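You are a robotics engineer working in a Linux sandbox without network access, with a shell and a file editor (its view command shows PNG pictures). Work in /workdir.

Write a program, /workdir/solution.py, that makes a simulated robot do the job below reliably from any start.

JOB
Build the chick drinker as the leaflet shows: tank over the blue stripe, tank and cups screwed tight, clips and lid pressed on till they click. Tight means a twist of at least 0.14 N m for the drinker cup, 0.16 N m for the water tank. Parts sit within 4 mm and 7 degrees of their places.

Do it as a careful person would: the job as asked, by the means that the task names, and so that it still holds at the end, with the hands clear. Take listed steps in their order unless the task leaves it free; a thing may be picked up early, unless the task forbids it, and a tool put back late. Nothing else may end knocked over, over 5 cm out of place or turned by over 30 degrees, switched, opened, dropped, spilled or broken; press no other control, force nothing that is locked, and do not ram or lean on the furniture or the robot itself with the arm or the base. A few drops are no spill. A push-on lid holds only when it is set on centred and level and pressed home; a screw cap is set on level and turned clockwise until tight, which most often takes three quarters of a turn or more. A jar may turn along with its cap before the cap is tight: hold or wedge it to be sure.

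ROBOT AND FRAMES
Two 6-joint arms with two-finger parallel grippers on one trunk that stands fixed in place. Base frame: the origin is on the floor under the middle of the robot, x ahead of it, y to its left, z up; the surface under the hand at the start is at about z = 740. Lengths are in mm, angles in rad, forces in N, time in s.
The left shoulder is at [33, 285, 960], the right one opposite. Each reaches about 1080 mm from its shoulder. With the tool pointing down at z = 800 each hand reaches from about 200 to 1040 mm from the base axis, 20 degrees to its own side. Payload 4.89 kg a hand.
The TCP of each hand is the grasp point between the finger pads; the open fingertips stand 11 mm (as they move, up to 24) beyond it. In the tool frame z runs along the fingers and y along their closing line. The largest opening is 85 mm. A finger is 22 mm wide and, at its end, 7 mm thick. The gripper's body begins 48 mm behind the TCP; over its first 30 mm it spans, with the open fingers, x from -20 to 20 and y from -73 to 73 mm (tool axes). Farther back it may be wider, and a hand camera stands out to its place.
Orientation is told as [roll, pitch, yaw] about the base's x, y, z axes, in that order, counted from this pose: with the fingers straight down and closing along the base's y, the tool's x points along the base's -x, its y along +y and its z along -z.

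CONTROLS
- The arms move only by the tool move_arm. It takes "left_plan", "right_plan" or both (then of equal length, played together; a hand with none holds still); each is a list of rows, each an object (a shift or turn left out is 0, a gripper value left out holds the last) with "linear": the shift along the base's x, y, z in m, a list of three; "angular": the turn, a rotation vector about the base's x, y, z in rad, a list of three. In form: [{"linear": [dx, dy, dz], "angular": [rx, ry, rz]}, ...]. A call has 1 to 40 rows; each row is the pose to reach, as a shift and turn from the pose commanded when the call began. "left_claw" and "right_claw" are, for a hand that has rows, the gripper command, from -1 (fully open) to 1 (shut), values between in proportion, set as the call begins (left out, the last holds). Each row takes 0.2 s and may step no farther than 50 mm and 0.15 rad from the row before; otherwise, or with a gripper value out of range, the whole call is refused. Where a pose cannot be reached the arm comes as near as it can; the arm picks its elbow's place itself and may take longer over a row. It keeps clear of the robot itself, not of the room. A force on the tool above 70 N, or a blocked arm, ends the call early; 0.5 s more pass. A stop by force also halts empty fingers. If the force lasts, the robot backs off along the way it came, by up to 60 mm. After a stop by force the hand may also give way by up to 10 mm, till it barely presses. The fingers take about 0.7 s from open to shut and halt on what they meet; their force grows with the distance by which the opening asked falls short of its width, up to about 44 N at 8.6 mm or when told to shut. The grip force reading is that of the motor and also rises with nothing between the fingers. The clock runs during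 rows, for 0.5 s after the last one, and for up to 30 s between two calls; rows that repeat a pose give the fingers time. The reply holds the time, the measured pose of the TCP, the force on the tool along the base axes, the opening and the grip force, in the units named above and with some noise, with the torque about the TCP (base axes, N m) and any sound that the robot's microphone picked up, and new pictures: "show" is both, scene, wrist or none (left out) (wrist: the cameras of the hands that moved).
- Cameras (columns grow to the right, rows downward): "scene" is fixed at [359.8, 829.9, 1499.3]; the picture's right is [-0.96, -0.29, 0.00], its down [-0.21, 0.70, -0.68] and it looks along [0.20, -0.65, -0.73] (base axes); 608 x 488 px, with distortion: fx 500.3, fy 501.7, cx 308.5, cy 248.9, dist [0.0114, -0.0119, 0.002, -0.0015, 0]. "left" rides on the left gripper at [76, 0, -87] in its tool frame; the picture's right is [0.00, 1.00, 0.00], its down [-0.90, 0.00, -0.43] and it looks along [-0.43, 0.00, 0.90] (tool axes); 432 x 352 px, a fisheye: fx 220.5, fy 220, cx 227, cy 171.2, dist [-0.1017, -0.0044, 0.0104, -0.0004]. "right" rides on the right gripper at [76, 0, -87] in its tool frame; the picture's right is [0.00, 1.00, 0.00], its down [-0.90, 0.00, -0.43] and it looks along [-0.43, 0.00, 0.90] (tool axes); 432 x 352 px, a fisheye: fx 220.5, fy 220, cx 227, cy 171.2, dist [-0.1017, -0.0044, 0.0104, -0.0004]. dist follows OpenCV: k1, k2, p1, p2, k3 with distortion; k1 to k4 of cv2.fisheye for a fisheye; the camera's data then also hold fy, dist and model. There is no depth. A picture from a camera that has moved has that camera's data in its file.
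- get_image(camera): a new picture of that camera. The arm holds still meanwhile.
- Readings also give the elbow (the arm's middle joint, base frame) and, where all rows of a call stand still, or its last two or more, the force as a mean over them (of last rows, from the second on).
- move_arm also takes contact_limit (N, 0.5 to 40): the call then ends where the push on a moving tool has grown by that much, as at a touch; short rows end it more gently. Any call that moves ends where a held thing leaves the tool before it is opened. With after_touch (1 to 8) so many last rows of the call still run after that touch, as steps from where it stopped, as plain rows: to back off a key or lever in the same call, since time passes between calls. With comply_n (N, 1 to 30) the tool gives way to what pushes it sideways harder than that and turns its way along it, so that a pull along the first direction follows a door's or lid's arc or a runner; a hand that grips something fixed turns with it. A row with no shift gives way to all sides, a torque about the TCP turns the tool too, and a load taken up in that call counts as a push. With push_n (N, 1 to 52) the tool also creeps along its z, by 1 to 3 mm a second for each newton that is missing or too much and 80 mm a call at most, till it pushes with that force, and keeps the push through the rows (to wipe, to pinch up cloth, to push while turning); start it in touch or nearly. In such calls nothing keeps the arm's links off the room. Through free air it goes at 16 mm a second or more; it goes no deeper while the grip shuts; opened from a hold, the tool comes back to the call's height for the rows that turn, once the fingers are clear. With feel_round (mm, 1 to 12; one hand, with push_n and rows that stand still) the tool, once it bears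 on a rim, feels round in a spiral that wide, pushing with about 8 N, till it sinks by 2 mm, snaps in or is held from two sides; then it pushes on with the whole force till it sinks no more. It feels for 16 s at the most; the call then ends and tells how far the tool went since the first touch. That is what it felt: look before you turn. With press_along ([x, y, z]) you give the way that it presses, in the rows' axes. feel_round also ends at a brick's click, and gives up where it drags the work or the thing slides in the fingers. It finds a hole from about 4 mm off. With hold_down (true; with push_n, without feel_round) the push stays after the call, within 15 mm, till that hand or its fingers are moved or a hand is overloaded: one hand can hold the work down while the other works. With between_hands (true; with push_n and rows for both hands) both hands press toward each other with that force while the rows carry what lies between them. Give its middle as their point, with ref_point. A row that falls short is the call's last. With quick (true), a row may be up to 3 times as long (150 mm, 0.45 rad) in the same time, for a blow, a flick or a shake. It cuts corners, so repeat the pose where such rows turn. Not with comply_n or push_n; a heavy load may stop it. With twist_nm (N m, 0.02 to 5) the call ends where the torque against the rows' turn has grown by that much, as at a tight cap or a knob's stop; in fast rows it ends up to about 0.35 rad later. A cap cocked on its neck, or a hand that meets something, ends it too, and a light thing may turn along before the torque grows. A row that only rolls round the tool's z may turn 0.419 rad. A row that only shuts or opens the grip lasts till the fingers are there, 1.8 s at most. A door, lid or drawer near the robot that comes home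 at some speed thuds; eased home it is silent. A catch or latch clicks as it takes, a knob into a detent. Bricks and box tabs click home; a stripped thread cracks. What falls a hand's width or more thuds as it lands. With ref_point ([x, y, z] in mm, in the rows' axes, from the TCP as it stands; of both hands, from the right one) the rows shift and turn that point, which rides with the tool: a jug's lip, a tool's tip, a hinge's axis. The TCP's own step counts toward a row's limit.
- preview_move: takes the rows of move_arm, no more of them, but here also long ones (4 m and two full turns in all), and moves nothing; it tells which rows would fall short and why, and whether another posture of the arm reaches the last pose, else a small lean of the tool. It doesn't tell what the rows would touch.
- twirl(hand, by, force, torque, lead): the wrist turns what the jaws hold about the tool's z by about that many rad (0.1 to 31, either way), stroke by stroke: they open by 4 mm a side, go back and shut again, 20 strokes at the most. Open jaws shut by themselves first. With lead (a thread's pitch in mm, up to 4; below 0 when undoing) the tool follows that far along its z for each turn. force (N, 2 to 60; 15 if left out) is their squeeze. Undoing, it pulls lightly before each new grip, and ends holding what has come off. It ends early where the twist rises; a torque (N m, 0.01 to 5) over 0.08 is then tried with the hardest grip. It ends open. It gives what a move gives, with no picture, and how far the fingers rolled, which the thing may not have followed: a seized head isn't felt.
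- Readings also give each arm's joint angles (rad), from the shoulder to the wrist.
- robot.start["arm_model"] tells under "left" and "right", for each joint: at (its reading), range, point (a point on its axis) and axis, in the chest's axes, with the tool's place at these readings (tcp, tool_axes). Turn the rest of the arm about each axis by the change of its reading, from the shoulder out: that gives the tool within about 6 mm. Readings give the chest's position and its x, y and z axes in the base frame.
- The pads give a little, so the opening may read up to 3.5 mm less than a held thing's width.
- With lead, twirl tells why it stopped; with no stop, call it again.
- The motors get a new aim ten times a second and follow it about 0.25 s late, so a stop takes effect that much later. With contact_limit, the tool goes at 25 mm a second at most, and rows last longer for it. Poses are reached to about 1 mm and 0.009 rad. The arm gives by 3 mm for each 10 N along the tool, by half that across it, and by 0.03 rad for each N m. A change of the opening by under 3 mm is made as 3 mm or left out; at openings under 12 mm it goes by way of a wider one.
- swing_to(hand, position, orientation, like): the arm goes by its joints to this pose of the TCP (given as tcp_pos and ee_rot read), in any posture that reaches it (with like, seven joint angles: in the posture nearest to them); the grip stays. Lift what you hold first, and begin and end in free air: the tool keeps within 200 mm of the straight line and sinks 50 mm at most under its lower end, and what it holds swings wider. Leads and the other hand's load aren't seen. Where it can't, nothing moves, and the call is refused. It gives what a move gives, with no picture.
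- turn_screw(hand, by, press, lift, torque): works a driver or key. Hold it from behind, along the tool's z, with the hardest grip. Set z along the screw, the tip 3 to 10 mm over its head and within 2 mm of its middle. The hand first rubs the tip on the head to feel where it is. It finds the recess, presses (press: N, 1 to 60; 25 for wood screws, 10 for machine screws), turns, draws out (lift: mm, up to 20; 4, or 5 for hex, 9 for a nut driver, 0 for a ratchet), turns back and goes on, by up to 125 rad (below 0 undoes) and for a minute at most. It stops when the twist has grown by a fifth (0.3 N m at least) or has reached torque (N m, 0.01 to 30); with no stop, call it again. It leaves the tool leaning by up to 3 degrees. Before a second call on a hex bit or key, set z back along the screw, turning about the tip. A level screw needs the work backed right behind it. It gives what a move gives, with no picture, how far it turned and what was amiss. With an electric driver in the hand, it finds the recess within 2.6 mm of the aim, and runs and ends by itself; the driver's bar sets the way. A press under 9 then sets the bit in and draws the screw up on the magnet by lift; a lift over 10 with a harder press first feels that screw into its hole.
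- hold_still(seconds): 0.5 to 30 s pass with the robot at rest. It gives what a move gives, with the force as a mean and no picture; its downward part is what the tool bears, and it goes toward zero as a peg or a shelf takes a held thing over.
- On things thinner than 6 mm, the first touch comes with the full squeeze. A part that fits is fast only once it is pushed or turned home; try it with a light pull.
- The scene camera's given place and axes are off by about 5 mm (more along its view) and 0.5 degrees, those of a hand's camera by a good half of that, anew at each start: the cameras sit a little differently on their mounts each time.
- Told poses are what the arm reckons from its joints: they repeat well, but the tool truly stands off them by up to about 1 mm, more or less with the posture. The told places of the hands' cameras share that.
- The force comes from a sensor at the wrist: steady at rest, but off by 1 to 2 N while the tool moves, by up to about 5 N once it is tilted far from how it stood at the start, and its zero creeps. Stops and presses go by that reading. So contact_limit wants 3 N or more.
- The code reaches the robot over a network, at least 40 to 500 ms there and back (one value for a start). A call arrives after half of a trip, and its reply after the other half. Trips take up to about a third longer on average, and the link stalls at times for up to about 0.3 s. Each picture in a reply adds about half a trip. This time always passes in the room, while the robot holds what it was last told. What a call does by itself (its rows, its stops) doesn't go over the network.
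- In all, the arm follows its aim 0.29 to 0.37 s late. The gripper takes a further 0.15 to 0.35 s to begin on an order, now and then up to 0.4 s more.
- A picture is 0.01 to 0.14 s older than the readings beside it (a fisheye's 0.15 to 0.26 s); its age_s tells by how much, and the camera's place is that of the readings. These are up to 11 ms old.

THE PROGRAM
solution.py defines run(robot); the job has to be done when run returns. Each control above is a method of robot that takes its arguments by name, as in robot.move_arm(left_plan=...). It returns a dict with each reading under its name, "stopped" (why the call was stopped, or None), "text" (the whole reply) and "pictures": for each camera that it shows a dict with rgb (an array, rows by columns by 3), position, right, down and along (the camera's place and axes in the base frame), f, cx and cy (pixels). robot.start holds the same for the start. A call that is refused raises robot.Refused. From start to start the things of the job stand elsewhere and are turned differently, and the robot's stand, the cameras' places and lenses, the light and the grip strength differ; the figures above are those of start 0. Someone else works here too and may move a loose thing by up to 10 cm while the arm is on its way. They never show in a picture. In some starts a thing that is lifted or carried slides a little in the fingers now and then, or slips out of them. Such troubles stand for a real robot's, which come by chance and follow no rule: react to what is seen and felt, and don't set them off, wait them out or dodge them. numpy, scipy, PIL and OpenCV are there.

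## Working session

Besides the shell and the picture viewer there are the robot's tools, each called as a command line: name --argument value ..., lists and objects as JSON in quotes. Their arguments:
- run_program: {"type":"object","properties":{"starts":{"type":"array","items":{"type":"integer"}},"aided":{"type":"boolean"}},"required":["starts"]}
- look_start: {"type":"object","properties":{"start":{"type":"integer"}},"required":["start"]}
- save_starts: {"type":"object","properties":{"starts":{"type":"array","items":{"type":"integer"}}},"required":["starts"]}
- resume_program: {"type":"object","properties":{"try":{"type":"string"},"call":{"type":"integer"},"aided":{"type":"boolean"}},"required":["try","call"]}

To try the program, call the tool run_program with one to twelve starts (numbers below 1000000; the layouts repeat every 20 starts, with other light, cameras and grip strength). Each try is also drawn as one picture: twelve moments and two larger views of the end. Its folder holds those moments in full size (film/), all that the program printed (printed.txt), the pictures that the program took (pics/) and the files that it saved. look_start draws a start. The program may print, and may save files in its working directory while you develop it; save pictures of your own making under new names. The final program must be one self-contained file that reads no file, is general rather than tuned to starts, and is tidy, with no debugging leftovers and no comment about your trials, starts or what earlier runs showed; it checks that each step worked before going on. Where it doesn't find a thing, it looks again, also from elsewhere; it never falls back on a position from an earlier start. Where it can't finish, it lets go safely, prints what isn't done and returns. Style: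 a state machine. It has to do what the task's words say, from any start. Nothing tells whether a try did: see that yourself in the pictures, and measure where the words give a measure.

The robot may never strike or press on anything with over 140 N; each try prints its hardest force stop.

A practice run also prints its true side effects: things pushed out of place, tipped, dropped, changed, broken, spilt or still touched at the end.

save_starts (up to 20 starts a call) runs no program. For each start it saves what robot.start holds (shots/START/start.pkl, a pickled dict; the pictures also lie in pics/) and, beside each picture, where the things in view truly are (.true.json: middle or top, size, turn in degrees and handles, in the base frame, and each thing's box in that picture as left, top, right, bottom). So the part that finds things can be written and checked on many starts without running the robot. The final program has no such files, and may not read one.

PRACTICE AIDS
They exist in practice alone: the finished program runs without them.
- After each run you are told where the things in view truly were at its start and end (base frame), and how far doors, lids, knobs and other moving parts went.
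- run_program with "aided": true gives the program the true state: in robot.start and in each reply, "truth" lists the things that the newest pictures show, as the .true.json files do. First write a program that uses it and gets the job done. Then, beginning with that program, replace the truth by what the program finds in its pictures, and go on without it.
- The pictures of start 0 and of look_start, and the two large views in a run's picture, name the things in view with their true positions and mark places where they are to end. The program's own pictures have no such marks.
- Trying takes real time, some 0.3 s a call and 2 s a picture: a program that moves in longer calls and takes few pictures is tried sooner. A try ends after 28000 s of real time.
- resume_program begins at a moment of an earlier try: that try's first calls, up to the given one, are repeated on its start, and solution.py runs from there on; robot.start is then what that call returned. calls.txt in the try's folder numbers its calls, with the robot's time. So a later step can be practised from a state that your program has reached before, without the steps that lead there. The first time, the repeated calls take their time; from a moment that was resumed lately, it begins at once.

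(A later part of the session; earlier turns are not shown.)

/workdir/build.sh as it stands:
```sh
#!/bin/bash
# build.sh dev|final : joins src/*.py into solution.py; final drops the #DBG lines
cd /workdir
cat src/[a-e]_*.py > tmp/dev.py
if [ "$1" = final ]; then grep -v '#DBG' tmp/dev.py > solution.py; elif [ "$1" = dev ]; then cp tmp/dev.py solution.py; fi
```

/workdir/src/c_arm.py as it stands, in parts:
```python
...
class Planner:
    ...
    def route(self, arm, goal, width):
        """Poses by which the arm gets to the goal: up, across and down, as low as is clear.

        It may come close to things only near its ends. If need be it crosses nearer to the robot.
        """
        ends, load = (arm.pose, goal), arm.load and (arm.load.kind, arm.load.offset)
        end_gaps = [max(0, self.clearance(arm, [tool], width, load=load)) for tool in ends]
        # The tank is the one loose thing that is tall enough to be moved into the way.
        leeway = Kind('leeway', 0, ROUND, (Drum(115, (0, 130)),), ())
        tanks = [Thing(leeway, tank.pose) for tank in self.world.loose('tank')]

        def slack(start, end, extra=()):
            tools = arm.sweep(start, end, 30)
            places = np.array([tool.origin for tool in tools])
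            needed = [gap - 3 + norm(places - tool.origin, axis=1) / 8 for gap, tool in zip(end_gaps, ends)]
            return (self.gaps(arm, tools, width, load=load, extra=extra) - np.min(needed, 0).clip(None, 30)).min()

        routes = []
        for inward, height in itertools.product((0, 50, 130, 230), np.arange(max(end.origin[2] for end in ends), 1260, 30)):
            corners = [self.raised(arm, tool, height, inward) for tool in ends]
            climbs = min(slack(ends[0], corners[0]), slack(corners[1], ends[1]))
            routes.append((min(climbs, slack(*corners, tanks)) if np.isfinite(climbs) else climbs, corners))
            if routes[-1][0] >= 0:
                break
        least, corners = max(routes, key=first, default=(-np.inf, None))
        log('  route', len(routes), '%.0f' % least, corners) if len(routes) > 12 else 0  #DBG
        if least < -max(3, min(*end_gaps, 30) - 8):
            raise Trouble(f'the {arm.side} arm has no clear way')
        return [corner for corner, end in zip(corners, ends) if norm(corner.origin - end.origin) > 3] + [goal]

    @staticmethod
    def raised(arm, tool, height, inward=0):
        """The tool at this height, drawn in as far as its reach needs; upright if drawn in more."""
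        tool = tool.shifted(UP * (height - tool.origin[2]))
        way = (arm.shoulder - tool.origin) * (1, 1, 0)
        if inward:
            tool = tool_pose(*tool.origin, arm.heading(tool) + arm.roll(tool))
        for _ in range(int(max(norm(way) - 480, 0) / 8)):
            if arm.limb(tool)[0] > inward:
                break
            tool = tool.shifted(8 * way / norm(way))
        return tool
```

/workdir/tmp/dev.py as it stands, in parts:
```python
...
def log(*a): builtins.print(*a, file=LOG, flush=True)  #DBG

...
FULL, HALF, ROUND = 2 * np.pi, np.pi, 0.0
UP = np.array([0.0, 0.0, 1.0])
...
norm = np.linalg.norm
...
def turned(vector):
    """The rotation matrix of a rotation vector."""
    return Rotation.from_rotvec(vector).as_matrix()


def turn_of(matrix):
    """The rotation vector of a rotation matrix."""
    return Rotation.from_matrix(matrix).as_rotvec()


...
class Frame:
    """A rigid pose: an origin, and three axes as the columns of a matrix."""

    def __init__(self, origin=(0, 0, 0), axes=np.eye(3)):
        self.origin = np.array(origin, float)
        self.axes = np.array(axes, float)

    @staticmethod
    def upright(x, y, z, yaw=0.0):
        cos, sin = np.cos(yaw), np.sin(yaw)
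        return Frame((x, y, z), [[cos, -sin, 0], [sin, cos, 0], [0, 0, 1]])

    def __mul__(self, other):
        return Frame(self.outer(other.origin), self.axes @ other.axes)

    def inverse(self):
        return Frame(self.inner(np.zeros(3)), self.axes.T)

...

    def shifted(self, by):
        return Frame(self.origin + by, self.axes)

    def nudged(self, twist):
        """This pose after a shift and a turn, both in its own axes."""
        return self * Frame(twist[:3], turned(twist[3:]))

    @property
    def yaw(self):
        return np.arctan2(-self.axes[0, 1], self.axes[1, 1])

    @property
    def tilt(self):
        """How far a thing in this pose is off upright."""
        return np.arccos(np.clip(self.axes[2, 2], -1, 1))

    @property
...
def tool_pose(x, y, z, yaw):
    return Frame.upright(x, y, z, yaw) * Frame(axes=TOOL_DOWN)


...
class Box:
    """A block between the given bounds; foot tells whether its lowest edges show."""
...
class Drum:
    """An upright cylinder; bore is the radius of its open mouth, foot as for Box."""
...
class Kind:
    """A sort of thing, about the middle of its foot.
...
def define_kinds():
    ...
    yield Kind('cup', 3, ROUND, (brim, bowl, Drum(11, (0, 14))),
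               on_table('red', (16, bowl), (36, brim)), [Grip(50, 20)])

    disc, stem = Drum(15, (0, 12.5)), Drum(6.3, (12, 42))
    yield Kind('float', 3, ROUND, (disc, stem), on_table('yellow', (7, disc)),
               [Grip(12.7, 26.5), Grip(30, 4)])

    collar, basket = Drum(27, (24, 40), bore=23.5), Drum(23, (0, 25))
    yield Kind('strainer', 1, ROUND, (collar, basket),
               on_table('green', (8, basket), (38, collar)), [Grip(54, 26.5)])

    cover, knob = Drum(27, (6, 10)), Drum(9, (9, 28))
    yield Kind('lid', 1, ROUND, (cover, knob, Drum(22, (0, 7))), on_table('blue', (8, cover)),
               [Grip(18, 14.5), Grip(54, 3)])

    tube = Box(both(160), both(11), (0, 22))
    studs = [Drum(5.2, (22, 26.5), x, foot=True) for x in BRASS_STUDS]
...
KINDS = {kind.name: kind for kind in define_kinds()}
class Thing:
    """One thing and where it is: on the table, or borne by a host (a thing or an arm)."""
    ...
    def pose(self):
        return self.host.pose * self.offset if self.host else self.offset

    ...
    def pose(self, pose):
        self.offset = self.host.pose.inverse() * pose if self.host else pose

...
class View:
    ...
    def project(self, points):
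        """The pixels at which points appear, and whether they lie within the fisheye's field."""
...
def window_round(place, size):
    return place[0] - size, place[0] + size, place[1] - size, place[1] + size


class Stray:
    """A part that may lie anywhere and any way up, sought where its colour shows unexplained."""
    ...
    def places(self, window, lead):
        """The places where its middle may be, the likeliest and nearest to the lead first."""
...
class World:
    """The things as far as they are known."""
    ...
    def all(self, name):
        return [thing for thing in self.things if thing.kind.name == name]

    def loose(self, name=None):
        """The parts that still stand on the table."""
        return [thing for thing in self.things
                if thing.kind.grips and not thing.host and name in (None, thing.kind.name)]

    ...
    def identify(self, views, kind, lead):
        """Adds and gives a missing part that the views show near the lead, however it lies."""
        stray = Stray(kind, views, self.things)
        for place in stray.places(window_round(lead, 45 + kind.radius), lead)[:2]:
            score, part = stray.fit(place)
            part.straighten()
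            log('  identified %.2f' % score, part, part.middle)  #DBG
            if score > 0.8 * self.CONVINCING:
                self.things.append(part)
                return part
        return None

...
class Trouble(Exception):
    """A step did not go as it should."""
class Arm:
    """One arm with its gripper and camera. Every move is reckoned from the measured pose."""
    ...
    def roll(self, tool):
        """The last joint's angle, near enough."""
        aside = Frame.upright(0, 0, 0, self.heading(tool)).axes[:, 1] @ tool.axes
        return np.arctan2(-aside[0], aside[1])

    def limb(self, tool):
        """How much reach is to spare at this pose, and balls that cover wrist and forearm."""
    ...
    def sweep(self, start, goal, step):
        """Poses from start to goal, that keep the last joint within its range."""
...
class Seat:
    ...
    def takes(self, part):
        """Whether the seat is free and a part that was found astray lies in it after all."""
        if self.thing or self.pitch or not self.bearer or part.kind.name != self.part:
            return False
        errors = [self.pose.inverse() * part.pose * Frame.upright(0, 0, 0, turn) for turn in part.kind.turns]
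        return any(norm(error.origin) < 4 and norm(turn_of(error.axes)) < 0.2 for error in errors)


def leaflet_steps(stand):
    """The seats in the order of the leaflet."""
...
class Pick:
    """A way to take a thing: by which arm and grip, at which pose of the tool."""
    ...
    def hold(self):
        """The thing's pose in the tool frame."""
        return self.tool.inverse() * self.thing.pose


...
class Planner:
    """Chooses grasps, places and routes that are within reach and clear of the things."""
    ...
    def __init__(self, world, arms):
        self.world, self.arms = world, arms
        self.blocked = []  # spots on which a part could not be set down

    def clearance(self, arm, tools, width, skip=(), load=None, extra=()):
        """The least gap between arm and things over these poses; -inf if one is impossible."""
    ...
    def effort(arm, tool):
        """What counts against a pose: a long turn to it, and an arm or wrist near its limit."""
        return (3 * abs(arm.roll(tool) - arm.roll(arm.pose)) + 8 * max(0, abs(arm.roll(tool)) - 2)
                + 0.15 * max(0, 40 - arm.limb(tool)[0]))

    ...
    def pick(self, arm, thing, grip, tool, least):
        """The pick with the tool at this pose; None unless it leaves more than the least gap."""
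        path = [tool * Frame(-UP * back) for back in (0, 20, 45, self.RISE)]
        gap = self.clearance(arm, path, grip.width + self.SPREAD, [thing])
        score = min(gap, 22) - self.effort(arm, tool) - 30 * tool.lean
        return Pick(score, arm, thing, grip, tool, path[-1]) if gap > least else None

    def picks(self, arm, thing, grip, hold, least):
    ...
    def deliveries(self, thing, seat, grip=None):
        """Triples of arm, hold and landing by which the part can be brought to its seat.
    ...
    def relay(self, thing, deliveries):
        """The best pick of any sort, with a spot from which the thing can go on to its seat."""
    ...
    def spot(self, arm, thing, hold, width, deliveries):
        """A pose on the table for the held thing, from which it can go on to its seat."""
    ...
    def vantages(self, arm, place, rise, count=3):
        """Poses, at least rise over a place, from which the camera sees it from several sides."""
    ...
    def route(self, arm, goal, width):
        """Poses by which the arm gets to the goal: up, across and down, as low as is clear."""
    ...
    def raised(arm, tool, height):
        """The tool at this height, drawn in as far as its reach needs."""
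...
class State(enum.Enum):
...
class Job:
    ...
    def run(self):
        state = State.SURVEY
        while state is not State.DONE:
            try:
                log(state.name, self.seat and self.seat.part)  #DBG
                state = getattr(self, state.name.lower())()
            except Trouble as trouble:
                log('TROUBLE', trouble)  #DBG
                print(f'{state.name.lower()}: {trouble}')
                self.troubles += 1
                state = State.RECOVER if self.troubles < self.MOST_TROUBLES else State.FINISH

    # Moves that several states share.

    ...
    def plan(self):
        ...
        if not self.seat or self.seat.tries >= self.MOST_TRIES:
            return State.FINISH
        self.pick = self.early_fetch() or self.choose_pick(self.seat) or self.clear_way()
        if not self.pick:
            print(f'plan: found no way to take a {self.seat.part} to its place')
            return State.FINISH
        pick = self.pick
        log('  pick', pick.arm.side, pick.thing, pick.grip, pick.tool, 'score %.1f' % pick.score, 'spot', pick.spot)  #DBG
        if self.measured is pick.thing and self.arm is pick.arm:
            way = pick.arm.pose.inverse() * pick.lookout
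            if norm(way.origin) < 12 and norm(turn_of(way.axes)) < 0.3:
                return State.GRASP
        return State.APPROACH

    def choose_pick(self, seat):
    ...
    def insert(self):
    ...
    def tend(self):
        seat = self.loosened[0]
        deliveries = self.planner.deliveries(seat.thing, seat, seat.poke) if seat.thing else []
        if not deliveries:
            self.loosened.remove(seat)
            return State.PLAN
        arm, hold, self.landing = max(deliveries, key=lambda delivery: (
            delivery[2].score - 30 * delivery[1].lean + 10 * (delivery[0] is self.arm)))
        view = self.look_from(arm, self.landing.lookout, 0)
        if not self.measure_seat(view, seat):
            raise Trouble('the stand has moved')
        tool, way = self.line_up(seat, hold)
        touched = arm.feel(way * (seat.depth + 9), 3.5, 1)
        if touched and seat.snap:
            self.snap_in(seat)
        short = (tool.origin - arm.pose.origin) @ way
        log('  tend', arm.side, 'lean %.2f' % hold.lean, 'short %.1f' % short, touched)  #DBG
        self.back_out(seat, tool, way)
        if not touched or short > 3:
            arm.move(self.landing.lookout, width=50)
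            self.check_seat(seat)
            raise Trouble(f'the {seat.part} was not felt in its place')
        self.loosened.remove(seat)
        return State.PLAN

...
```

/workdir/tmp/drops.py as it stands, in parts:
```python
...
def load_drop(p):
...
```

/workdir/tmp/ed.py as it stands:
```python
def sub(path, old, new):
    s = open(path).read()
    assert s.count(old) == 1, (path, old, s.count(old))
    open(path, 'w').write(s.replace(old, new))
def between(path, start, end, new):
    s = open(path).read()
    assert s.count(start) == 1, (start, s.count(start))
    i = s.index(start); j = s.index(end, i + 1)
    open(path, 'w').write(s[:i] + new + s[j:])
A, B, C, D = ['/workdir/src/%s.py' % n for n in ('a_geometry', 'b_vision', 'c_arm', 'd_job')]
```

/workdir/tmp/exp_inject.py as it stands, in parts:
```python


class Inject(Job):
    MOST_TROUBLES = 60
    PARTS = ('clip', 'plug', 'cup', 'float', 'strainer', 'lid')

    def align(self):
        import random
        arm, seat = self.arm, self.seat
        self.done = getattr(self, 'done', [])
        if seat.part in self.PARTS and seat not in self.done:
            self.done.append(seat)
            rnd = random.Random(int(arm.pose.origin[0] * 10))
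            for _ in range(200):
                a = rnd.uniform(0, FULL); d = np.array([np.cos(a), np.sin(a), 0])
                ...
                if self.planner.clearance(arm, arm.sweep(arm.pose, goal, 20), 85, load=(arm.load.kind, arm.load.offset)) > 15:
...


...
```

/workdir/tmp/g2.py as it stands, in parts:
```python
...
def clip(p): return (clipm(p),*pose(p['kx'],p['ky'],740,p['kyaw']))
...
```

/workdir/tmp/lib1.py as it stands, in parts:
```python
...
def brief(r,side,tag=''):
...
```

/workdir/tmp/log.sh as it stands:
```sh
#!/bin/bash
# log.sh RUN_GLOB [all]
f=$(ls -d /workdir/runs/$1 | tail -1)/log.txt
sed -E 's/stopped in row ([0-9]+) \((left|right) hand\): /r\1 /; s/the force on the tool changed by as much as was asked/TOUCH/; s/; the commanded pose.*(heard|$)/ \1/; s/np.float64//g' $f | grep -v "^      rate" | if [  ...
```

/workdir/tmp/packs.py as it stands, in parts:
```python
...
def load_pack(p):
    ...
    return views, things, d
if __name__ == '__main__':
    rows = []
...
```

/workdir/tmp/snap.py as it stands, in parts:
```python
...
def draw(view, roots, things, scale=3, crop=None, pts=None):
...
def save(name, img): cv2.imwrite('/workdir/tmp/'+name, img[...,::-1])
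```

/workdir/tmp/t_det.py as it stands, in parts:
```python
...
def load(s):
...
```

```bash
cd /workdir; python3 - <<'E'
import sys; sys.path.insert(0,'tmp')
from ed import *
between(C, "        ends, load = (arm.pose, goal), arm.load", "    @staticmethod\n    def raised", '''        ends, load = (arm.pose, goal), arm.load and (arm.load.kind, arm.load.offset)
        end_gaps = [self.clearance(arm, [tool], width, load=load) for tool in ends]
        near = [(tool.origin, gap - 3) for tool, gap in zip(ends, end_gaps) if np.isfinite(gap)]
        least = min([0] + [gap - 3 for _, gap in near])
        # The tank is the one loose thing that is tall enough to be moved into the way.
        leeway = Kind('leeway', 0, ROUND, (Drum(115, (0, 130)),), ())
        tanks = [Thing(leeway, tank.pose) for tank in self.world.loose('tank')]

        def room(start, end, extra=()):
            """The least share that is left of the wanted gap."""
            tools = arm.sweep(start, end, 30)
            wanted = np.array([min([30] + [gap + norm(tool.origin - place) / 8 for place, gap in near])
                               for tool in tools])
            gaps = self.gaps(arm, tools, width, load=load, extra=extra)
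            return ((gaps - least) / (wanted - least)).min()

        routes, lowest = [(0.25, None)], max(end.origin[2] for end in ends)
        for inward, height in itertools.product((0, 50, 130, 230), np.arange(lowest, 1260, 30)):
            corners = [self.raised(arm, tool, height, inward) for tool in ends]
            share = min(room(ends[0], corners[0]), room(corners[1], ends[1]))
            if share > routes[-1][0] and (share := min(share, room(*corners, tanks))) > routes[-1][0]:
                routes.append((share, corners))
                if share >= 1:
                    break
        share, corners = routes[-1]
        log('  route %.2f' % share, inward, corners) if inward else 0  #DBG
        if not corners:
            raise Trouble(f'the {arm.side} arm has no clear way')
        return [corner for corner, end in zip(corners, ends) if norm(corner.origin - end.origin) > 3] + [goal]

''')
sub(C, "arm.limb(tool)[0] > inward:", "arm.limb(tool)[0] > inward + 1:")
sub(C, """        self.blocked = []  # spots on which a part could not be set down
""", """        self.blocked = []  # spots on which a part could not be set down
        self.failed = []  # poses of the tool at which a part could not be taken
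""")
sub(C, """        score = min(gap, 22) - self.effort(arm, tool) - 30 * tool.lean
        return Pick(score, arm, thing, grip, tool, path[-1]) if gap > least else None
""", """        failures = sum(tool.near(other, 8, 0.4) for other in self.failed)
        score = min(gap, 22) - self.effort(arm, tool) - 30 * tool.lean - 15 * failures
        return Pick(score, arm, thing, grip, tool, path[-1]) if gap > least and failures < 2 else None
""")
sub(A, """    @property
    def yaw(self):""", """    def near(self, other, distance, angle):
        return (norm(self.origin - other.origin) < distance
                and np.trace(self.axes.T @ other.axes) > 1 + 2 * np.cos(angle))

    @property
    def yaw(self):""")
sub(C, """        errors = [self.pose.inverse() * part.pose * Frame.upright(0, 0, 0, turn) for turn in part.kind.turns]
        return any(norm(error.origin) < 4 and norm(turn_of(error.axes)) < 0.2 for error in errors)
""", """        return any(part.pose.near(self.pose * Frame.upright(0, 0, 0, turn), 4, 0.2) for turn in part.kind.turns)
""")
sub(D, """        if self.measured is pick.thing and self.arm is pick.arm:
            way = pick.arm.pose.inverse() * pick.lookout
            if norm(way.origin) < 12 and norm(turn_of(way.axes)) < 0.3:
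                return State.GRASP
        return State.APPROACH
""", """        if self.measured is pick.thing and self.arm is pick.arm and self.arm.pose.near(pick.lookout, 12, 0.3):
            return State.GRASP
        return State.APPROACH
""")
sub(D, """                self.troubles += 1
""", """                self.troubles += 1
                if state in (State.APPROACH, State.GRASP) and not self.arm.load:
                    self.planner.failed.append(self.pick.tool)
""")
E
./build.sh
cat > tmp/t_route.py <<'E'
from packs import *
import dev, time
dev.log = print
def mk(path):
    views, things, d = load_pack(glob.glob('/workdir/runs/' + path)[0])
    world = World(); world.things = things
    class R: start = pickle.load(open('/workdir/shots/0/start.pkl', 'rb'))
    arms = [Arm(R, s, []) for s in ('right', 'left')]
    return world, arms, Planner(world, arms)
def lean(x, y, z, yaw, l): return tool_pose(x, y, z, yaw) * Frame(axes=turned([0, -l, 0]))
world, arms, pl = mk('020_start4/search105.pkl'); arm = arms[1]
arm.pose = lean(974.5, 351.5, 837.8, -0.08, 0.124); print(arm.pose.axes[:, 2], arm.limb(arm.pose)[0])
for g in pl.vantages(arm, np.array([976, 351, 740.]), 290):
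    t = time.time(); print(g, pl.route(arm, g, 85), time.time() - t)
arm.pose = tool_pose(889.6, 346, 1082, 2.676)
g = lean(1034.3, 346.3, 771, -0.073, 0.38) * Frame(-UP * 68)
t = time.time(); print(g, pl.route(arm, g, 85), time.time() - t)
# random pairs
rnd = np.random.default_rng(1); n = 0; bad = 0; dev.log = lambda *a: 0; ts = []
def rp(arm):
    while True:
        p = (rnd.uniform(380, 1050), arm.sign * rnd.uniform(-250, 600), rnd.uniform(830, 1080))
        t = tool_pose(*p, rnd.uniform(-3.1, 3.1)) * Frame(axes=turned([0, rnd.choice([0, 0, 0.12, 0.4, 0.7, 1.1]) * rnd.choice([-1, 1]), 0]))
        if pl.clearance(arm, [t], 60) > 8: return t
for i in range(150):
    arm = arms[i % 2]; arm.pose = rp(arm); g = rp(arm); t = time.time()
    try: pl.route(arm, g, 60)
    except Trouble: bad += 1; print('bad', arm.side, arm.pose, g, '%.0f %.0f' % (arm.limb(arm.pose)[0], arm.limb(g)[0]), '%.2f %.2f' % (arm.roll(arm.pose), arm.roll(g)))
    ts.append(time.time() - t)
print(bad, np.mean(ts), max(ts))
E
python3 tmp/t_route.py
```

```text
[ 0.12 -0.01 -0.99] 26.156464972589674
  route 3.14 50 [<854.8 360.5 1030.0 y-0.079 t-0.000>, <863.4 403.6 1030.0 y-2.009 t-0.000>]
<911.3 402.6 1030.0 y-2.009 t-0.000> [<854.8 360.5 1030.0 y-0.079 t-0.000>, <863.4 403.6 1030.0 y-2.009 t-0.000>, <911.3 402.6 1030.0 y-2.009 t-0.000>] 0.09153342247009277
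<913.2 347.8 1030.0 y0.071 t-0.000> [<942.6 353.9 1030.0 y-0.080 t-0.124>, <913.2 347.8 1030.0 y0.071 t-0.000>] 0.008083105087280273
  route 3.14 50 [<854.8 360.5 1030.0 y-0.079 t-0.000>, <857.8 342.3 1030.0 y2.671 t-0.000>]
<913.6 336.9 1030.0 y2.671 t-0.000> [<854.8 360.5 1030.0 y-0.079 t-0.000>, <857.8 342.3 1030.0 y2.671 t-0.000>, <913.6 336.9 1030.0 y2.671 t-0.000>] 0.09372305870056152
  route 1.72 50 [<833.8 351.0 1082.0 y2.676 t-0.000>, <833.6 361.4 1082.0 y-0.062 t-0.000>]
<1009.1 348.1 834.1 y-0.073 t-0.380> [<833.8 351.0 1082.0 y2.676 t-0.000>, <833.6 361.4 1082.0 y-0.062 t-0.000>, <1009.1 348.1 834.1 y-0.073 t-0.380>] 0.07323360443115234
bad left <901.3 245.3 889.4 y1.878 t-0.000> <772.1 521.6 998.8 y-2.377 t-1.100> 43 23 1.93 -2.84
1 0.013440136909484863 0.42343640327453613
```

```bash
cd /workdir; cat > tmp/t_stray.py <<'E'
from drops import *
from packs import load_pack
import dev, time
dev.log = lambda *a: 0
def mkworld(things, d=None):
    world = World(); world.things = [t for t in things if t.pose.origin[2] < 900 or t.kind.name in ('strainer', 'lid')]
    if d and 'table' in d: w = d['table']; world.table = Box(w[:2], w[2:], (739, 740))
    else:
        x, y, _ = world.all('stand')[0].pose.origin
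        world.table = Box((x - 455, x + 415), (y - 630, y + 630), (739, 740))
    X, Y = np.meshgrid(np.arange(200, 1300, 5.), np.arange(-620, 900, 5.)); world.bare = X, Y, np.ones(X.shape)
    return world
def mkplanner(world):
    class R: start = pickle.load(open('/workdir/shots/0/start.pkl', 'rb'))
    return Planner(world, [Arm(R, s, []) for s in ('right', 'left')])
def wide_test(name, views, world, kind, g, lead):
    c = np.array(g['centre'])
    pl = Stray(kind, views, world).places(window_round(lead, 400) if len(views) < 5 else world.window, lead)
    rank = [i for i, q in enumerate(pl) if norm((q - c)[:2]) < 35]
    print(name, kind.name, 'wide', len(pl), rank, (pl[rank[0]] - c).round() if rank else c)
rows = []
def close_test(name, views, world, kind, g, lead):
    t0 = time.time(); scores = []
    dev.log = lambda *a: scores.append(a[0].split()[-1]) if 'identified' in a[0] else 0
    part = world.identify(views, kind, lead)
    if g is None: print(name, kind.name, 'NEGATIVE', scores, part); return
    c = np.array(g['centre'])
    if not part: print(name, kind.name, 'NOT FOUND', scores, g['tilt']); return
    print(name, kind.name, 'fit', scores, (part.middle - c).round(1), 'tilt %d/%d' % (np.degrees(part.pose.tilt), g['tilt']), '%.1fs' % (time.time() - t0), end=' ')
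    if not part.stands:
        planner = mkplanner(world)
        seat = next(s for s in leaflet_steps(world.all('stand')[0]) if s.part == kind.name)
        pk = planner.relay(part, planner.deliveries(part, seat))
        print('->', pk and (pk.arm.side, pk.grip.width, 'score %.0f' % pk.score, 'lean %.2f' % pk.tool.lean, 'tilt %.2f' % pk.spot.tilt, 'lean %.2f' % (pk.spot * pk.hold.inverse()).lean), end='')
    print()
    row = []
    for v in (views * 3)[:3]:
        v.lens['rgb'] = (255*(v.lens['rgb']/255)**0.7).astype(np.uint8)
        c0 = v.project(c)[0].astype(int); x0 = int(np.clip(c0[0]-35, 0, 432-70)); y0 = int(np.clip(c0[1]-35, 0, 352-70))
        row.append(draw(v, [part], world.things, 2, (x0, y0, x0+70, y0+70)))
    rows.append(np.hstack(row))
if __name__ == '__main__':
  for pat in sys.argv[1:]:
    for p in sorted(glob.glob('/workdir/runs/' + pat)):
        name = p[14:-4].replace('start', '')
        if '/drop' in p:
            wide, close, things, kind, g, lead = load_drop(p)
            wide_test(name, wide, mkworld(things), kind, g, lead)
            close_test(name, close, mkworld(things), kind, g, np.array(g['centre']) + (10, -10, 0))
        else:
            views, things, d = load_pack(p)
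            if '/search' in p:
                for g in d['truth']: wide_test(name, views, mkworld(things, d), KINDS[g['name'].split()[-1]], g, d['lead'])
            elif views:
                g = [g for g in d['truth'] if norm((g['centre'] - d['place'])[:2]) < 60]
                close_test(name, views, mkworld(things, d), KINDS[d['names'][0]], g[0] if g else None, d['place'])
  if rows:
    while len(rows) % 4: rows.append(0*rows[0])
    save('c.png', np.vstack([np.hstack(rows[i:i+4]) for i in range(0, len(rows), 4)]))
E
python3 tmp/t_stray.py '020*/search*.pkl' '020*/inspect*.pkl' & (cd /workdir; python3 tmp/t_stray.py '019*/drop*.pkl' > tmp/o2.txt); wait; cat tmp/o2.txt | paste - - | sed -E 's/\t[^ ]+ [a-z]+/ /; s/ +/ /g'
```

```text
020_4/search105 clip wide 14 [0] [-2. -0.  8.]
020_4/search164 clip wide 8 [0] [1. 1. 2.]
020_4/search164 clip wide 8 [7] [-21.  -2.   9.]
020_7/search105 clip wide 6 [0] [ 1. -1. -1.]
020_7/search165 clip wide 4 [0] [-4.  4.  3.]
020_7/search182 clip wide 2 [0] [4. 3. 4.]
020_7/search205 clip wide 0 [] [739. 338. 749.]
020_4/inspect112 clip NEGATIVE [] None
020_4/inspect119 clip NEGATIVE [] None
020_4/inspect126 clip NEGATIVE [] None
020_4/inspect173 clip fit ['0.98'] [-0.7  0.2  2.3] tilt 172/180 4.8s -> ('left', 45, 'score -36', 'lean 0.52', 'tilt 1.79', 'lean 0.70')
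020_4/inspect180 clip fit ['1.37'] [-0.9 -0.4  0.5] tilt 0/0 4.4s 
020_7/inspect113 clip NEGATIVE [] None
020_7/inspect172 clip NEGATIVE [] None
020_7/inspect189 clip NEGATIVE [] None
020_7/inspect213 clip NEGATIVE [] None
020_7/inspect220 clip NEGATIVE [] None
019_12/drop00_clip clip wide 1 [0] [1. 0. 4.] fit ['1.22'] [-0.2 -1.2 0.5] tilt 0/0 4.1s 
019_12/drop01_plug plug wide 5 [0] [-4. -4. -5.] fit ['0.98'] [ 0.5 -0.5 2.5] tilt 88/90 4.0s -> ('left', 24, 'score 3', 'lean 0.76', 'tilt 0.09', 'lean 0.70')
019_12/drop02_strainer strainer wide 1 [0] [ 2. -2. 3.] fit ['1.64'] [ 1.4 -0.7 0. ] tilt 0/0 5.3s 
019_12/drop04_clip clip wide 10 [0] [-2. -2. 4.] fit ['1.24'] [ 0.8 -0. 0.5] tilt 0/0 5.2s 
019_12/drop05_float float wide 1 [0] [-1. -2. -1.] fit ['1.45'] [ 1.4 -0.3 0. ] tilt 0/0 4.4s 
019_12/drop06_plug plug wide 4 [0] [-5. -4. -5.] fit ['1.21'] [ 1.2 -0.4 1.6] tilt 57/90 4.0s -> ('left', 24, 'score 15', 'lean 0.48', 'tilt 0.00', 'lean 0.52')
019_12/drop12_cup cup wide 2 [0, 1] [15. 7. -5.] fit ['1.29'] [-0. -0.9 1.2] tilt 90/90 5.2s -> ('right', 50, 'score -6', 'lean 0.66', 'tilt 0.00', 'lean 0.92')
019_4/drop01_cup cup wide 1 [0] [ 2. -1. -4.] fit ['1.32'] [-0.8 0.7 -1. ] tilt 55/54 5.0s -> ('right', 50, 'score 16', 'lean 0.57', 'tilt 0.00', 'lean 0.39')
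019_4/drop02_float float wide 1 [0] [4. 6. 9.] fit ['1.13'] [-0.3 -0.9 0.6] tilt 106/103 4.3s -> ('right', 30, 'score -7', 'lean 0.42', 'tilt 0.29', 'lean 1.15')
019_4/drop04_lid lid wide 1 [0] [-1. -0. -1.] fit ['1.71'] [-1.1 0.9 0. ] tilt 0/0 4.9s 
019_7/drop00_plug plug wide 1 [0] [-5. 3. 1.] fit ['1.14'] [ 0.1 -0.3 0. ] tilt 0/180 3.9s 
019_7/drop02_float float wide 1 [0] [-0. -1. -0.] fit ['1.39'] [ 0.7 -0.3 0. ] tilt 0/0 4.3s 
019_7/drop04_lid lid wide 1 [0] [ 3. 1. -1.] fit ['1.71'] [ 0.2 -0.2 0. ] tilt 0/0 5.9s 
019_7/drop05_strainer strainer wide 1 [0] [ 1. -0. 2.] fit ['1.23'] [ 0.3 0.1 -1.7] tilt 173/180 4.8s -> ('right', 54, 'score -38', 'lean 0.41', 'tilt 1.92', 'lean 0.70')
019_7/drop06_float float wide 2 [0] [ 1. -2. -0.] fit ['1.42'] [ 0.5 -0.4 0. ] tilt 0/0 4.2s 
019_7/drop07_cup cup wide 1 [0] [-3. -7. 20.] fit ['1.40'] [ 1. -1.1 0.8] tilt 54/55 5.6s -> ('right', 50, 'score 9', 'lean 0.43', 'tilt 0.00', 'lean 0.52')
019_7/drop08_cup cup wide 2 [0] [ 8. -6. -2.] fit ['1.37'] [ 0.7 -0.9 1.4] tilt 89/89 5.4s -> None
019_7/drop09_float float wide 3 [0] [-1. 0. 0.] fit ['1.37'] [ 0.3 -0.2 0. ] tilt 0/0 4.2s 
019_7/drop10_cup cup wide 3 [0] [ 2. -3. -1.] fit ['1.39'] [-0.3 -1.1 0. ] tilt 0/0 4.9s 
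```

```bash
cd /workdir; ./build.sh; cat tmp/dev.py tmp/exp_inject.py > solution.py; cat > tmp/brief.sh <<'E'
#!/bin/bash
# brief.sh RUN_GLOB : only the events of interest
/workdir/tmp/log.sh $1 | grep -E "TROUBLE|INJECT|dropped|truths|identified|places|gone|route|escape|spot <|FINISH|SEARCH|confirm 0|confirm 1.[0-2]|rolled.*False" | sed -E 's/Grip\(width=([0-9.]+)[^)]*\)/g\1/; s/array//g; s/ +/ /g' | cut -c1-${2:-200}
E
chmod +x tmp/brief.sh
```

```text
(no output)
```

run_program --starts '[4,7]' --aided true

```text
start 4: the program ran to its end; ended at 3746 s after 1436 calls; force stops 0; side effects: none; picture: runs/021_start4/film.png
truly, at the start (base frame, mm): square pipe middle [557.0, 224.0, 755.0], turned -174.0 degrees; end plug middle [898.0, 472.0, 752.0], turned -60.0 degrees; end plug middle [603.0, 505.0, 752.0], turned 122.0 degrees; cup float middle [614.0, 14.0, 761.0], turned -129.0 degrees; cup float middle [719.0, 93.0, 761.0], turned 68.0 degrees; cup float middle [866.0, -23.0, 761.0], turned -78.0 degrees; tank strainer middle [942.0, 153.0, 760.0], turned 10.0 degrees; saddle clip middle [747.0, 142.0, 749.0], turned 102.0 degrees; saddle clip middle [977.0, 352.0, 749.0], turned -95.0 degrees; drinker cup middle [722.0, 5.0, 759.0], turned 101.0 degrees; drinker cup middle [746.0, -269.0, 759.0], turned -154.0 degrees; drinker cup middle [953.0, -287.0, 759.0], turned 52.0 degrees; water tank middle [905.0, -153.0, 810.0], turned 52.0 degrees; tank lid middle [705.0, 387.0, 754.0], turned -28.0 degrees; drinker stand middle [835.0, 230.0, 779.0], turned -90.0 degrees
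truly, at the end (base frame, mm): square pipe middle [839.0, 234.0, 811.0], turned -88.0 degrees; end plug middle [834.0, 396.0, 807.0], turned 92.0 degrees; end plug middle [844.0, 71.0, 807.0], turned -88.0 degrees; cup float middle [838.0, 274.0, 855.0], turned 140.0 degrees; cup float middle [841.0, 194.0, 855.0], turned -117.0 degrees; cup float middle [843.0, 114.0, 855.0], turned -77.0 degrees; tank strainer middle [1002.0, 128.0, 766.0], turned 65.0 degrees; saddle clip middle [841.0, 154.0, 814.0], turned 91.0 degrees; saddle clip middle [837.0, 314.0, 814.0], turned 92.0 degrees; drinker cup middle [843.0, 114.0, 837.0], turned 42.0 degrees; drinker cup middle [840.0, 194.0, 837.0], turned 124.0 degrees; drinker cup middle [838.0, 274.0, 837.0], turned -31.0 degrees; water tank middle [836.0, 356.0, 888.0], turned 91.0 degrees; tank lid middle [702.0, 384.0, 754.0], turned -27.0 degrees
grasp: the clip has left the fingers
align: the clip has left the fingers
align: the clip has left the fingers
align: the plug has left the fingers
align: the plug has left the fingers
align: the cup has left the fingers
align: the cup has left the fingers
align: the cup has left the fingers
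align: the float has left the fingers
align: the float has left the fingers
align: the float has left the fingers
grasp: the tank has left the fingers
align: the tank has left the fingers
grasp: the tank has left the fingers
align: the strainer has left the fingers
plan: found no way to take a strainer to its place
Not done: strainer, lid.

start 7: the program ran to its end; ended at 328 s after 132 calls; force stops 1, the hardest at 105 N; side effects: none; picture: runs/021_start7/film.png
truly, at the start (base frame, mm): square pipe middle [704.0, 64.0, 755.0], turned -86.0 degrees; end plug middle [966.0, 192.0, 752.0], turned 137.0 degrees; end plug middle [690.0, 381.0, 752.0], turned 119.0 degrees; cup float middle [589.0, 69.0, 761.0], turned -67.0 degrees; cup float middle [855.0, -400.0, 761.0], turned -169.0 degrees; cup float middle [627.0, -396.0, 761.0], turned 76.0 degrees; tank strainer middle [790.0, -195.0, 760.0], turned 157.0 degrees; saddle clip middle [961.0, 62.0, 749.0], turned -28.0 degrees; saddle clip middle [781.0, 363.0, 749.0], turned 161.0 degrees; drinker cup middle [876.0, -267.0, 759.0], turned 146.0 degrees; drinker cup middle [891.0, -161.0, 759.0], turned -116.0 degrees; drinker cup middle [639.0, -216.0, 759.0], turned 108.0 degrees; water tank middle [1027.0, -277.0, 810.0], turned -143.0 degrees; tank lid middle [868.0, 348.0, 754.0], turned 116.0 degrees; drinker stand middle [835.0, 80.0, 779.0], turned -90.0 degrees
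truly, at the end (base frame, mm): square pipe middle [491.0, -179.0, 754.0], turned -152.0 degrees; end plug middle [966.0, 192.0, 752.0], turned 137.0 degrees; end plug middle [690.0, 381.0, 752.0], turned 119.0 degrees; cup float middle [589.0, 69.0, 761.0], turned -67.0 degrees; cup float middle [855.0, -400.0, 761.0], turned -169.0 degrees; cup float middle [627.0, -396.0, 761.0], turned 76.0 degrees; tank strainer middle [790.0, -195.0, 760.0], turned 157.0 degrees; saddle clip middle [961.0, 62.0, 749.0], turned -28.0 degrees; saddle clip middle [781.0, 363.0, 749.0], turned 161.0 degrees; drinker cup middle [876.0, -267.0, 759.0], turned 146.0 degrees; drinker cup middle [891.0, -161.0, 759.0], turned -116.0 degrees; drinker cup middle [639.0, -216.0, 759.0], turned 108.0 degrees; water tank middle [1027.0, -277.0, 810.0], turned -143.0 degrees; tank lid middle [868.0, 348.0, 754.0], turned 116.0 degrees
grasp: the pipe has left the fingers
inspect: the right arm was stopped: stopped in row 4 (right hand): the force on the tool passed its limit at 105 N (the readings are from after the stop); the commanded pose is now the measured one
plan: found no way to take a pipe to its place
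Not done: pipe, clip, clip, plug, plug, cup, cup, cup, float, float, float, tank, strainer, lid.
```

```bash
cd /workdir; tmp/brief.sh 021_start7; tmp/log.sh 021_start7 all | grep -B12 -A4 "TROUBLE" | cut -c1-170
```

```text
TROUBLE the pipe has left the fingers
 dropped pipe<704.6 62.6 809.0 y-1.508 t0.003> last held [705.11 62.15 770.11]
SEARCH pipe
 places 0.95 [705. 62. 758.] 0.06 [875. 366. 758.] 0.04 [877. 378. 748.] -0.08 [873. 356. 768.]
 truths [('pipe', [705.0, 64.0, 755.0], -86.0, 0)] suspects [('pipe', ([704.76, 62.39, 757.68])), ('pipe', ([875.16, 366.27, 758. ])), ('pipe', ([876.81, 377.95, 748. ]))]
 truths [('pipe', [705.0, 64.0, 755.0], -86.0, 0)] suspects [704.76 62.39 757.68]
 places 0.99 [704. 58. 758.] 0.75 [764. 94. 855.] 0.07 [759. -17. 835.] -0.09 [768. -7. 848.]
 identified 1.39 pipe<705.6 63.2 762.6 y-1.497 t-0.004> [705.68 63.2 747.57]
 pick right pipe<705.6 63.2 762.6 y-1.497 t-0.004> g22 <706.7 48.8 767.4 y1.644 t-0.653> score -35.4 spot <620.0 -30.0 900.0 y-1.571 t1.571>
 pick right pipe<705.6 63.2 762.6 y-1.497 t-0.004> g22 <706.7 48.8 767.4 y1.644 t-0.653> score -33.9 spot <620.0 -30.0 900.0 y-1.571 t1.571>
SEARCH pipe
 places 0.82 [614. -43. 762.] -0.49 [878. 323. 768.] -0.50 [890. 333. 758.] -0.52 [901. 343. 748.]
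 truths [('pipe', [619.0, -36.0, 900.0], 90.0, 90)] suspects [('pipe', ([613.91, -43.05, 761.9 ])), ('pipe', ([878.26, 322.58, 768. ])), ('pipe', ([889.76, 333.33, 758. ]))]
TROUBLE the right arm was stopped: r4 the force on the tool passed its limit at 105 N (the readings are from after the stop) 
SEARCH pipe
 places 0.75 [ 511. -173. 758.]
 truths [('pipe', [491.0, -179.0, 754.0], -152.0, 90)] suspects [('pipe', ([ 511.38, -173.24, 758.07]))]
 truths [('pipe', [491.0, -179.0, 754.0], -152.0, 90)] suspects [ 511.38 -173.24 758.07]
 places 1.00 [ 513. -173. 758.]
 identified 1.56 pipe<499.1 -193.0 754.4 y-2.646 t1.561> [ 492.12 -179.66 754.59]
FINISH pipe
    #46 120s l <705.3 63.8 1060.6 y-1.499 t-0.008> w36.4 F [ 0.2  0.  -0.1] T [ 0.02  0.04 -0.02]  
    #47 124s l <704.8 62.5 837.5 y-1.508 t-0.004> w36.4 F [0.5 0.3 0.4] T [-0.04  0.08  0.01]  
    #48 picture [ 0.81  0.65 -0.19]
  truth pipe<705.1 62.5 740.0 y-1.510 t0.000> off [ 1.06 -1.53  0.  ] yaw -86.0 tilt 0
PLAN pipe
  pick left pipe<705.1 62.5 740.0 y-1.510 t0.000> Grip(width=22, tips=7, along=0.0, turn=0.0) <705.1 62.5 770.5 y-1.510 t-0.000> score 43.0 spot None
GRASP pipe
    #49 126s l <705.2 63.0 812.9 y-1.518 t-0.006> w36.4 F [0.5 0.  0.2] T [0.02 0.08 0.  ]  
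    #50 127s l <705.1 62.9 812.9 y-1.508 t-0.004> w36.4 F [0.6 0.4 0. ] T [-0.04  0.09  0.01]  
    #51 130s l <705.1 62.2 770.1 y-1.508 t-0.004> w36.4 F [0.5 0.1 0.5] T [0.   0.06 0.01] {'contact_limit': 8} 
    #52 131s l <705.1 62.2 770.1 y-1.508 t-0.004> w22.0 F [0.9 0.2 0.2] T [-0.01  0.1  -0.02]  
    #53 133s l <704.7 62.3 839.1 y-1.508 t-0.003> w0.0 F [ 0.6  0.2 -0.2] T [-0.03  0.09 -0.01]  r4 the held thing left the tool 
TROUBLE the pipe has left the fingers
RECOVER pipe
  dropped pipe<704.6 62.6 809.0 y-1.508 t0.003> last held [705.11  62.15 770.11]
    #54 135s l <704.1 62.2 907.0 y-1.508 t-0.003> w0.0 F [0.3 0.3 0.5] T [-0.03  0.06 -0.02]  
PLAN pipe
--
    #87 220s r <613.6 22.5 1029.9 y1.572 t-0.918> w85.2 F [-3.2  5.1  1.5] T [-0.28 -0.49  0.35]  
    #88 223s r <640.1 -96.6 1030.4 y1.949 t-0.006> w85.2 F [ 0.   0.6 -0.5] T [-0.1   0.01 -0.02]  
    #89 picture [0.28 0.04 0.41]
    #90 228s r <564.8 -38.0 1029.7 y-0.131 t-0.004> w85.2 F [0.1 0.4 0.1] T [-0.04  0.01  0.03]  
    #91 picture [ 0.81 -0.15  0.25]
    #92 233s r <653.0 -1.0 1029.6 y-2.213 t-0.002> w85.2 F [-0.6  0.2 -0.2] T [-0.04 -0.08  0.02]  
    #93 picture [ 0.53 -0.24  0.  ]
      places 0.82 [614. -43. 762.] -0.49 [878. 323. 768.] -0.50 [890. 333. 758.] -0.52 [901. 343. 748.]
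  truths [('pipe', [619.0, -36.0, 900.0], 90.0, 90)] suspects [('pipe', array([613.91, -43.05, 761.9 ])), ('pipe', array([878.26, 322.58, 768.  ])), ('pipe', array([889.7
INSPECT pipe
    #94 236s r <620.0 11.2 1029.9 y-1.682 t-0.000> w85.2 F [ 0.2  0.2 -0.2] T [-0.01  0.02  0.01]  
    #95 237s r <625.9 11.9 974.7 y-1.686 t-0.060> w85.2 F [-1.   0.9  5.4] T [-0.33 -0.05 -0.01]  r4 the force on the tool passed its limit at 105 N (the readings are fro
TROUBLE the right arm was stopped: r4 the force on the tool passed its limit at 105 N (the readings are from after the stop) 
RECOVER pipe
    #96 239s r <625.1 11.5 1043.5 y-1.687 t-0.050> w85.2 F [-0.4 -0.3 -0.5] T [ 0.04 -0.09 -0.02]  
PLAN pipe
SEARCH pipe
```

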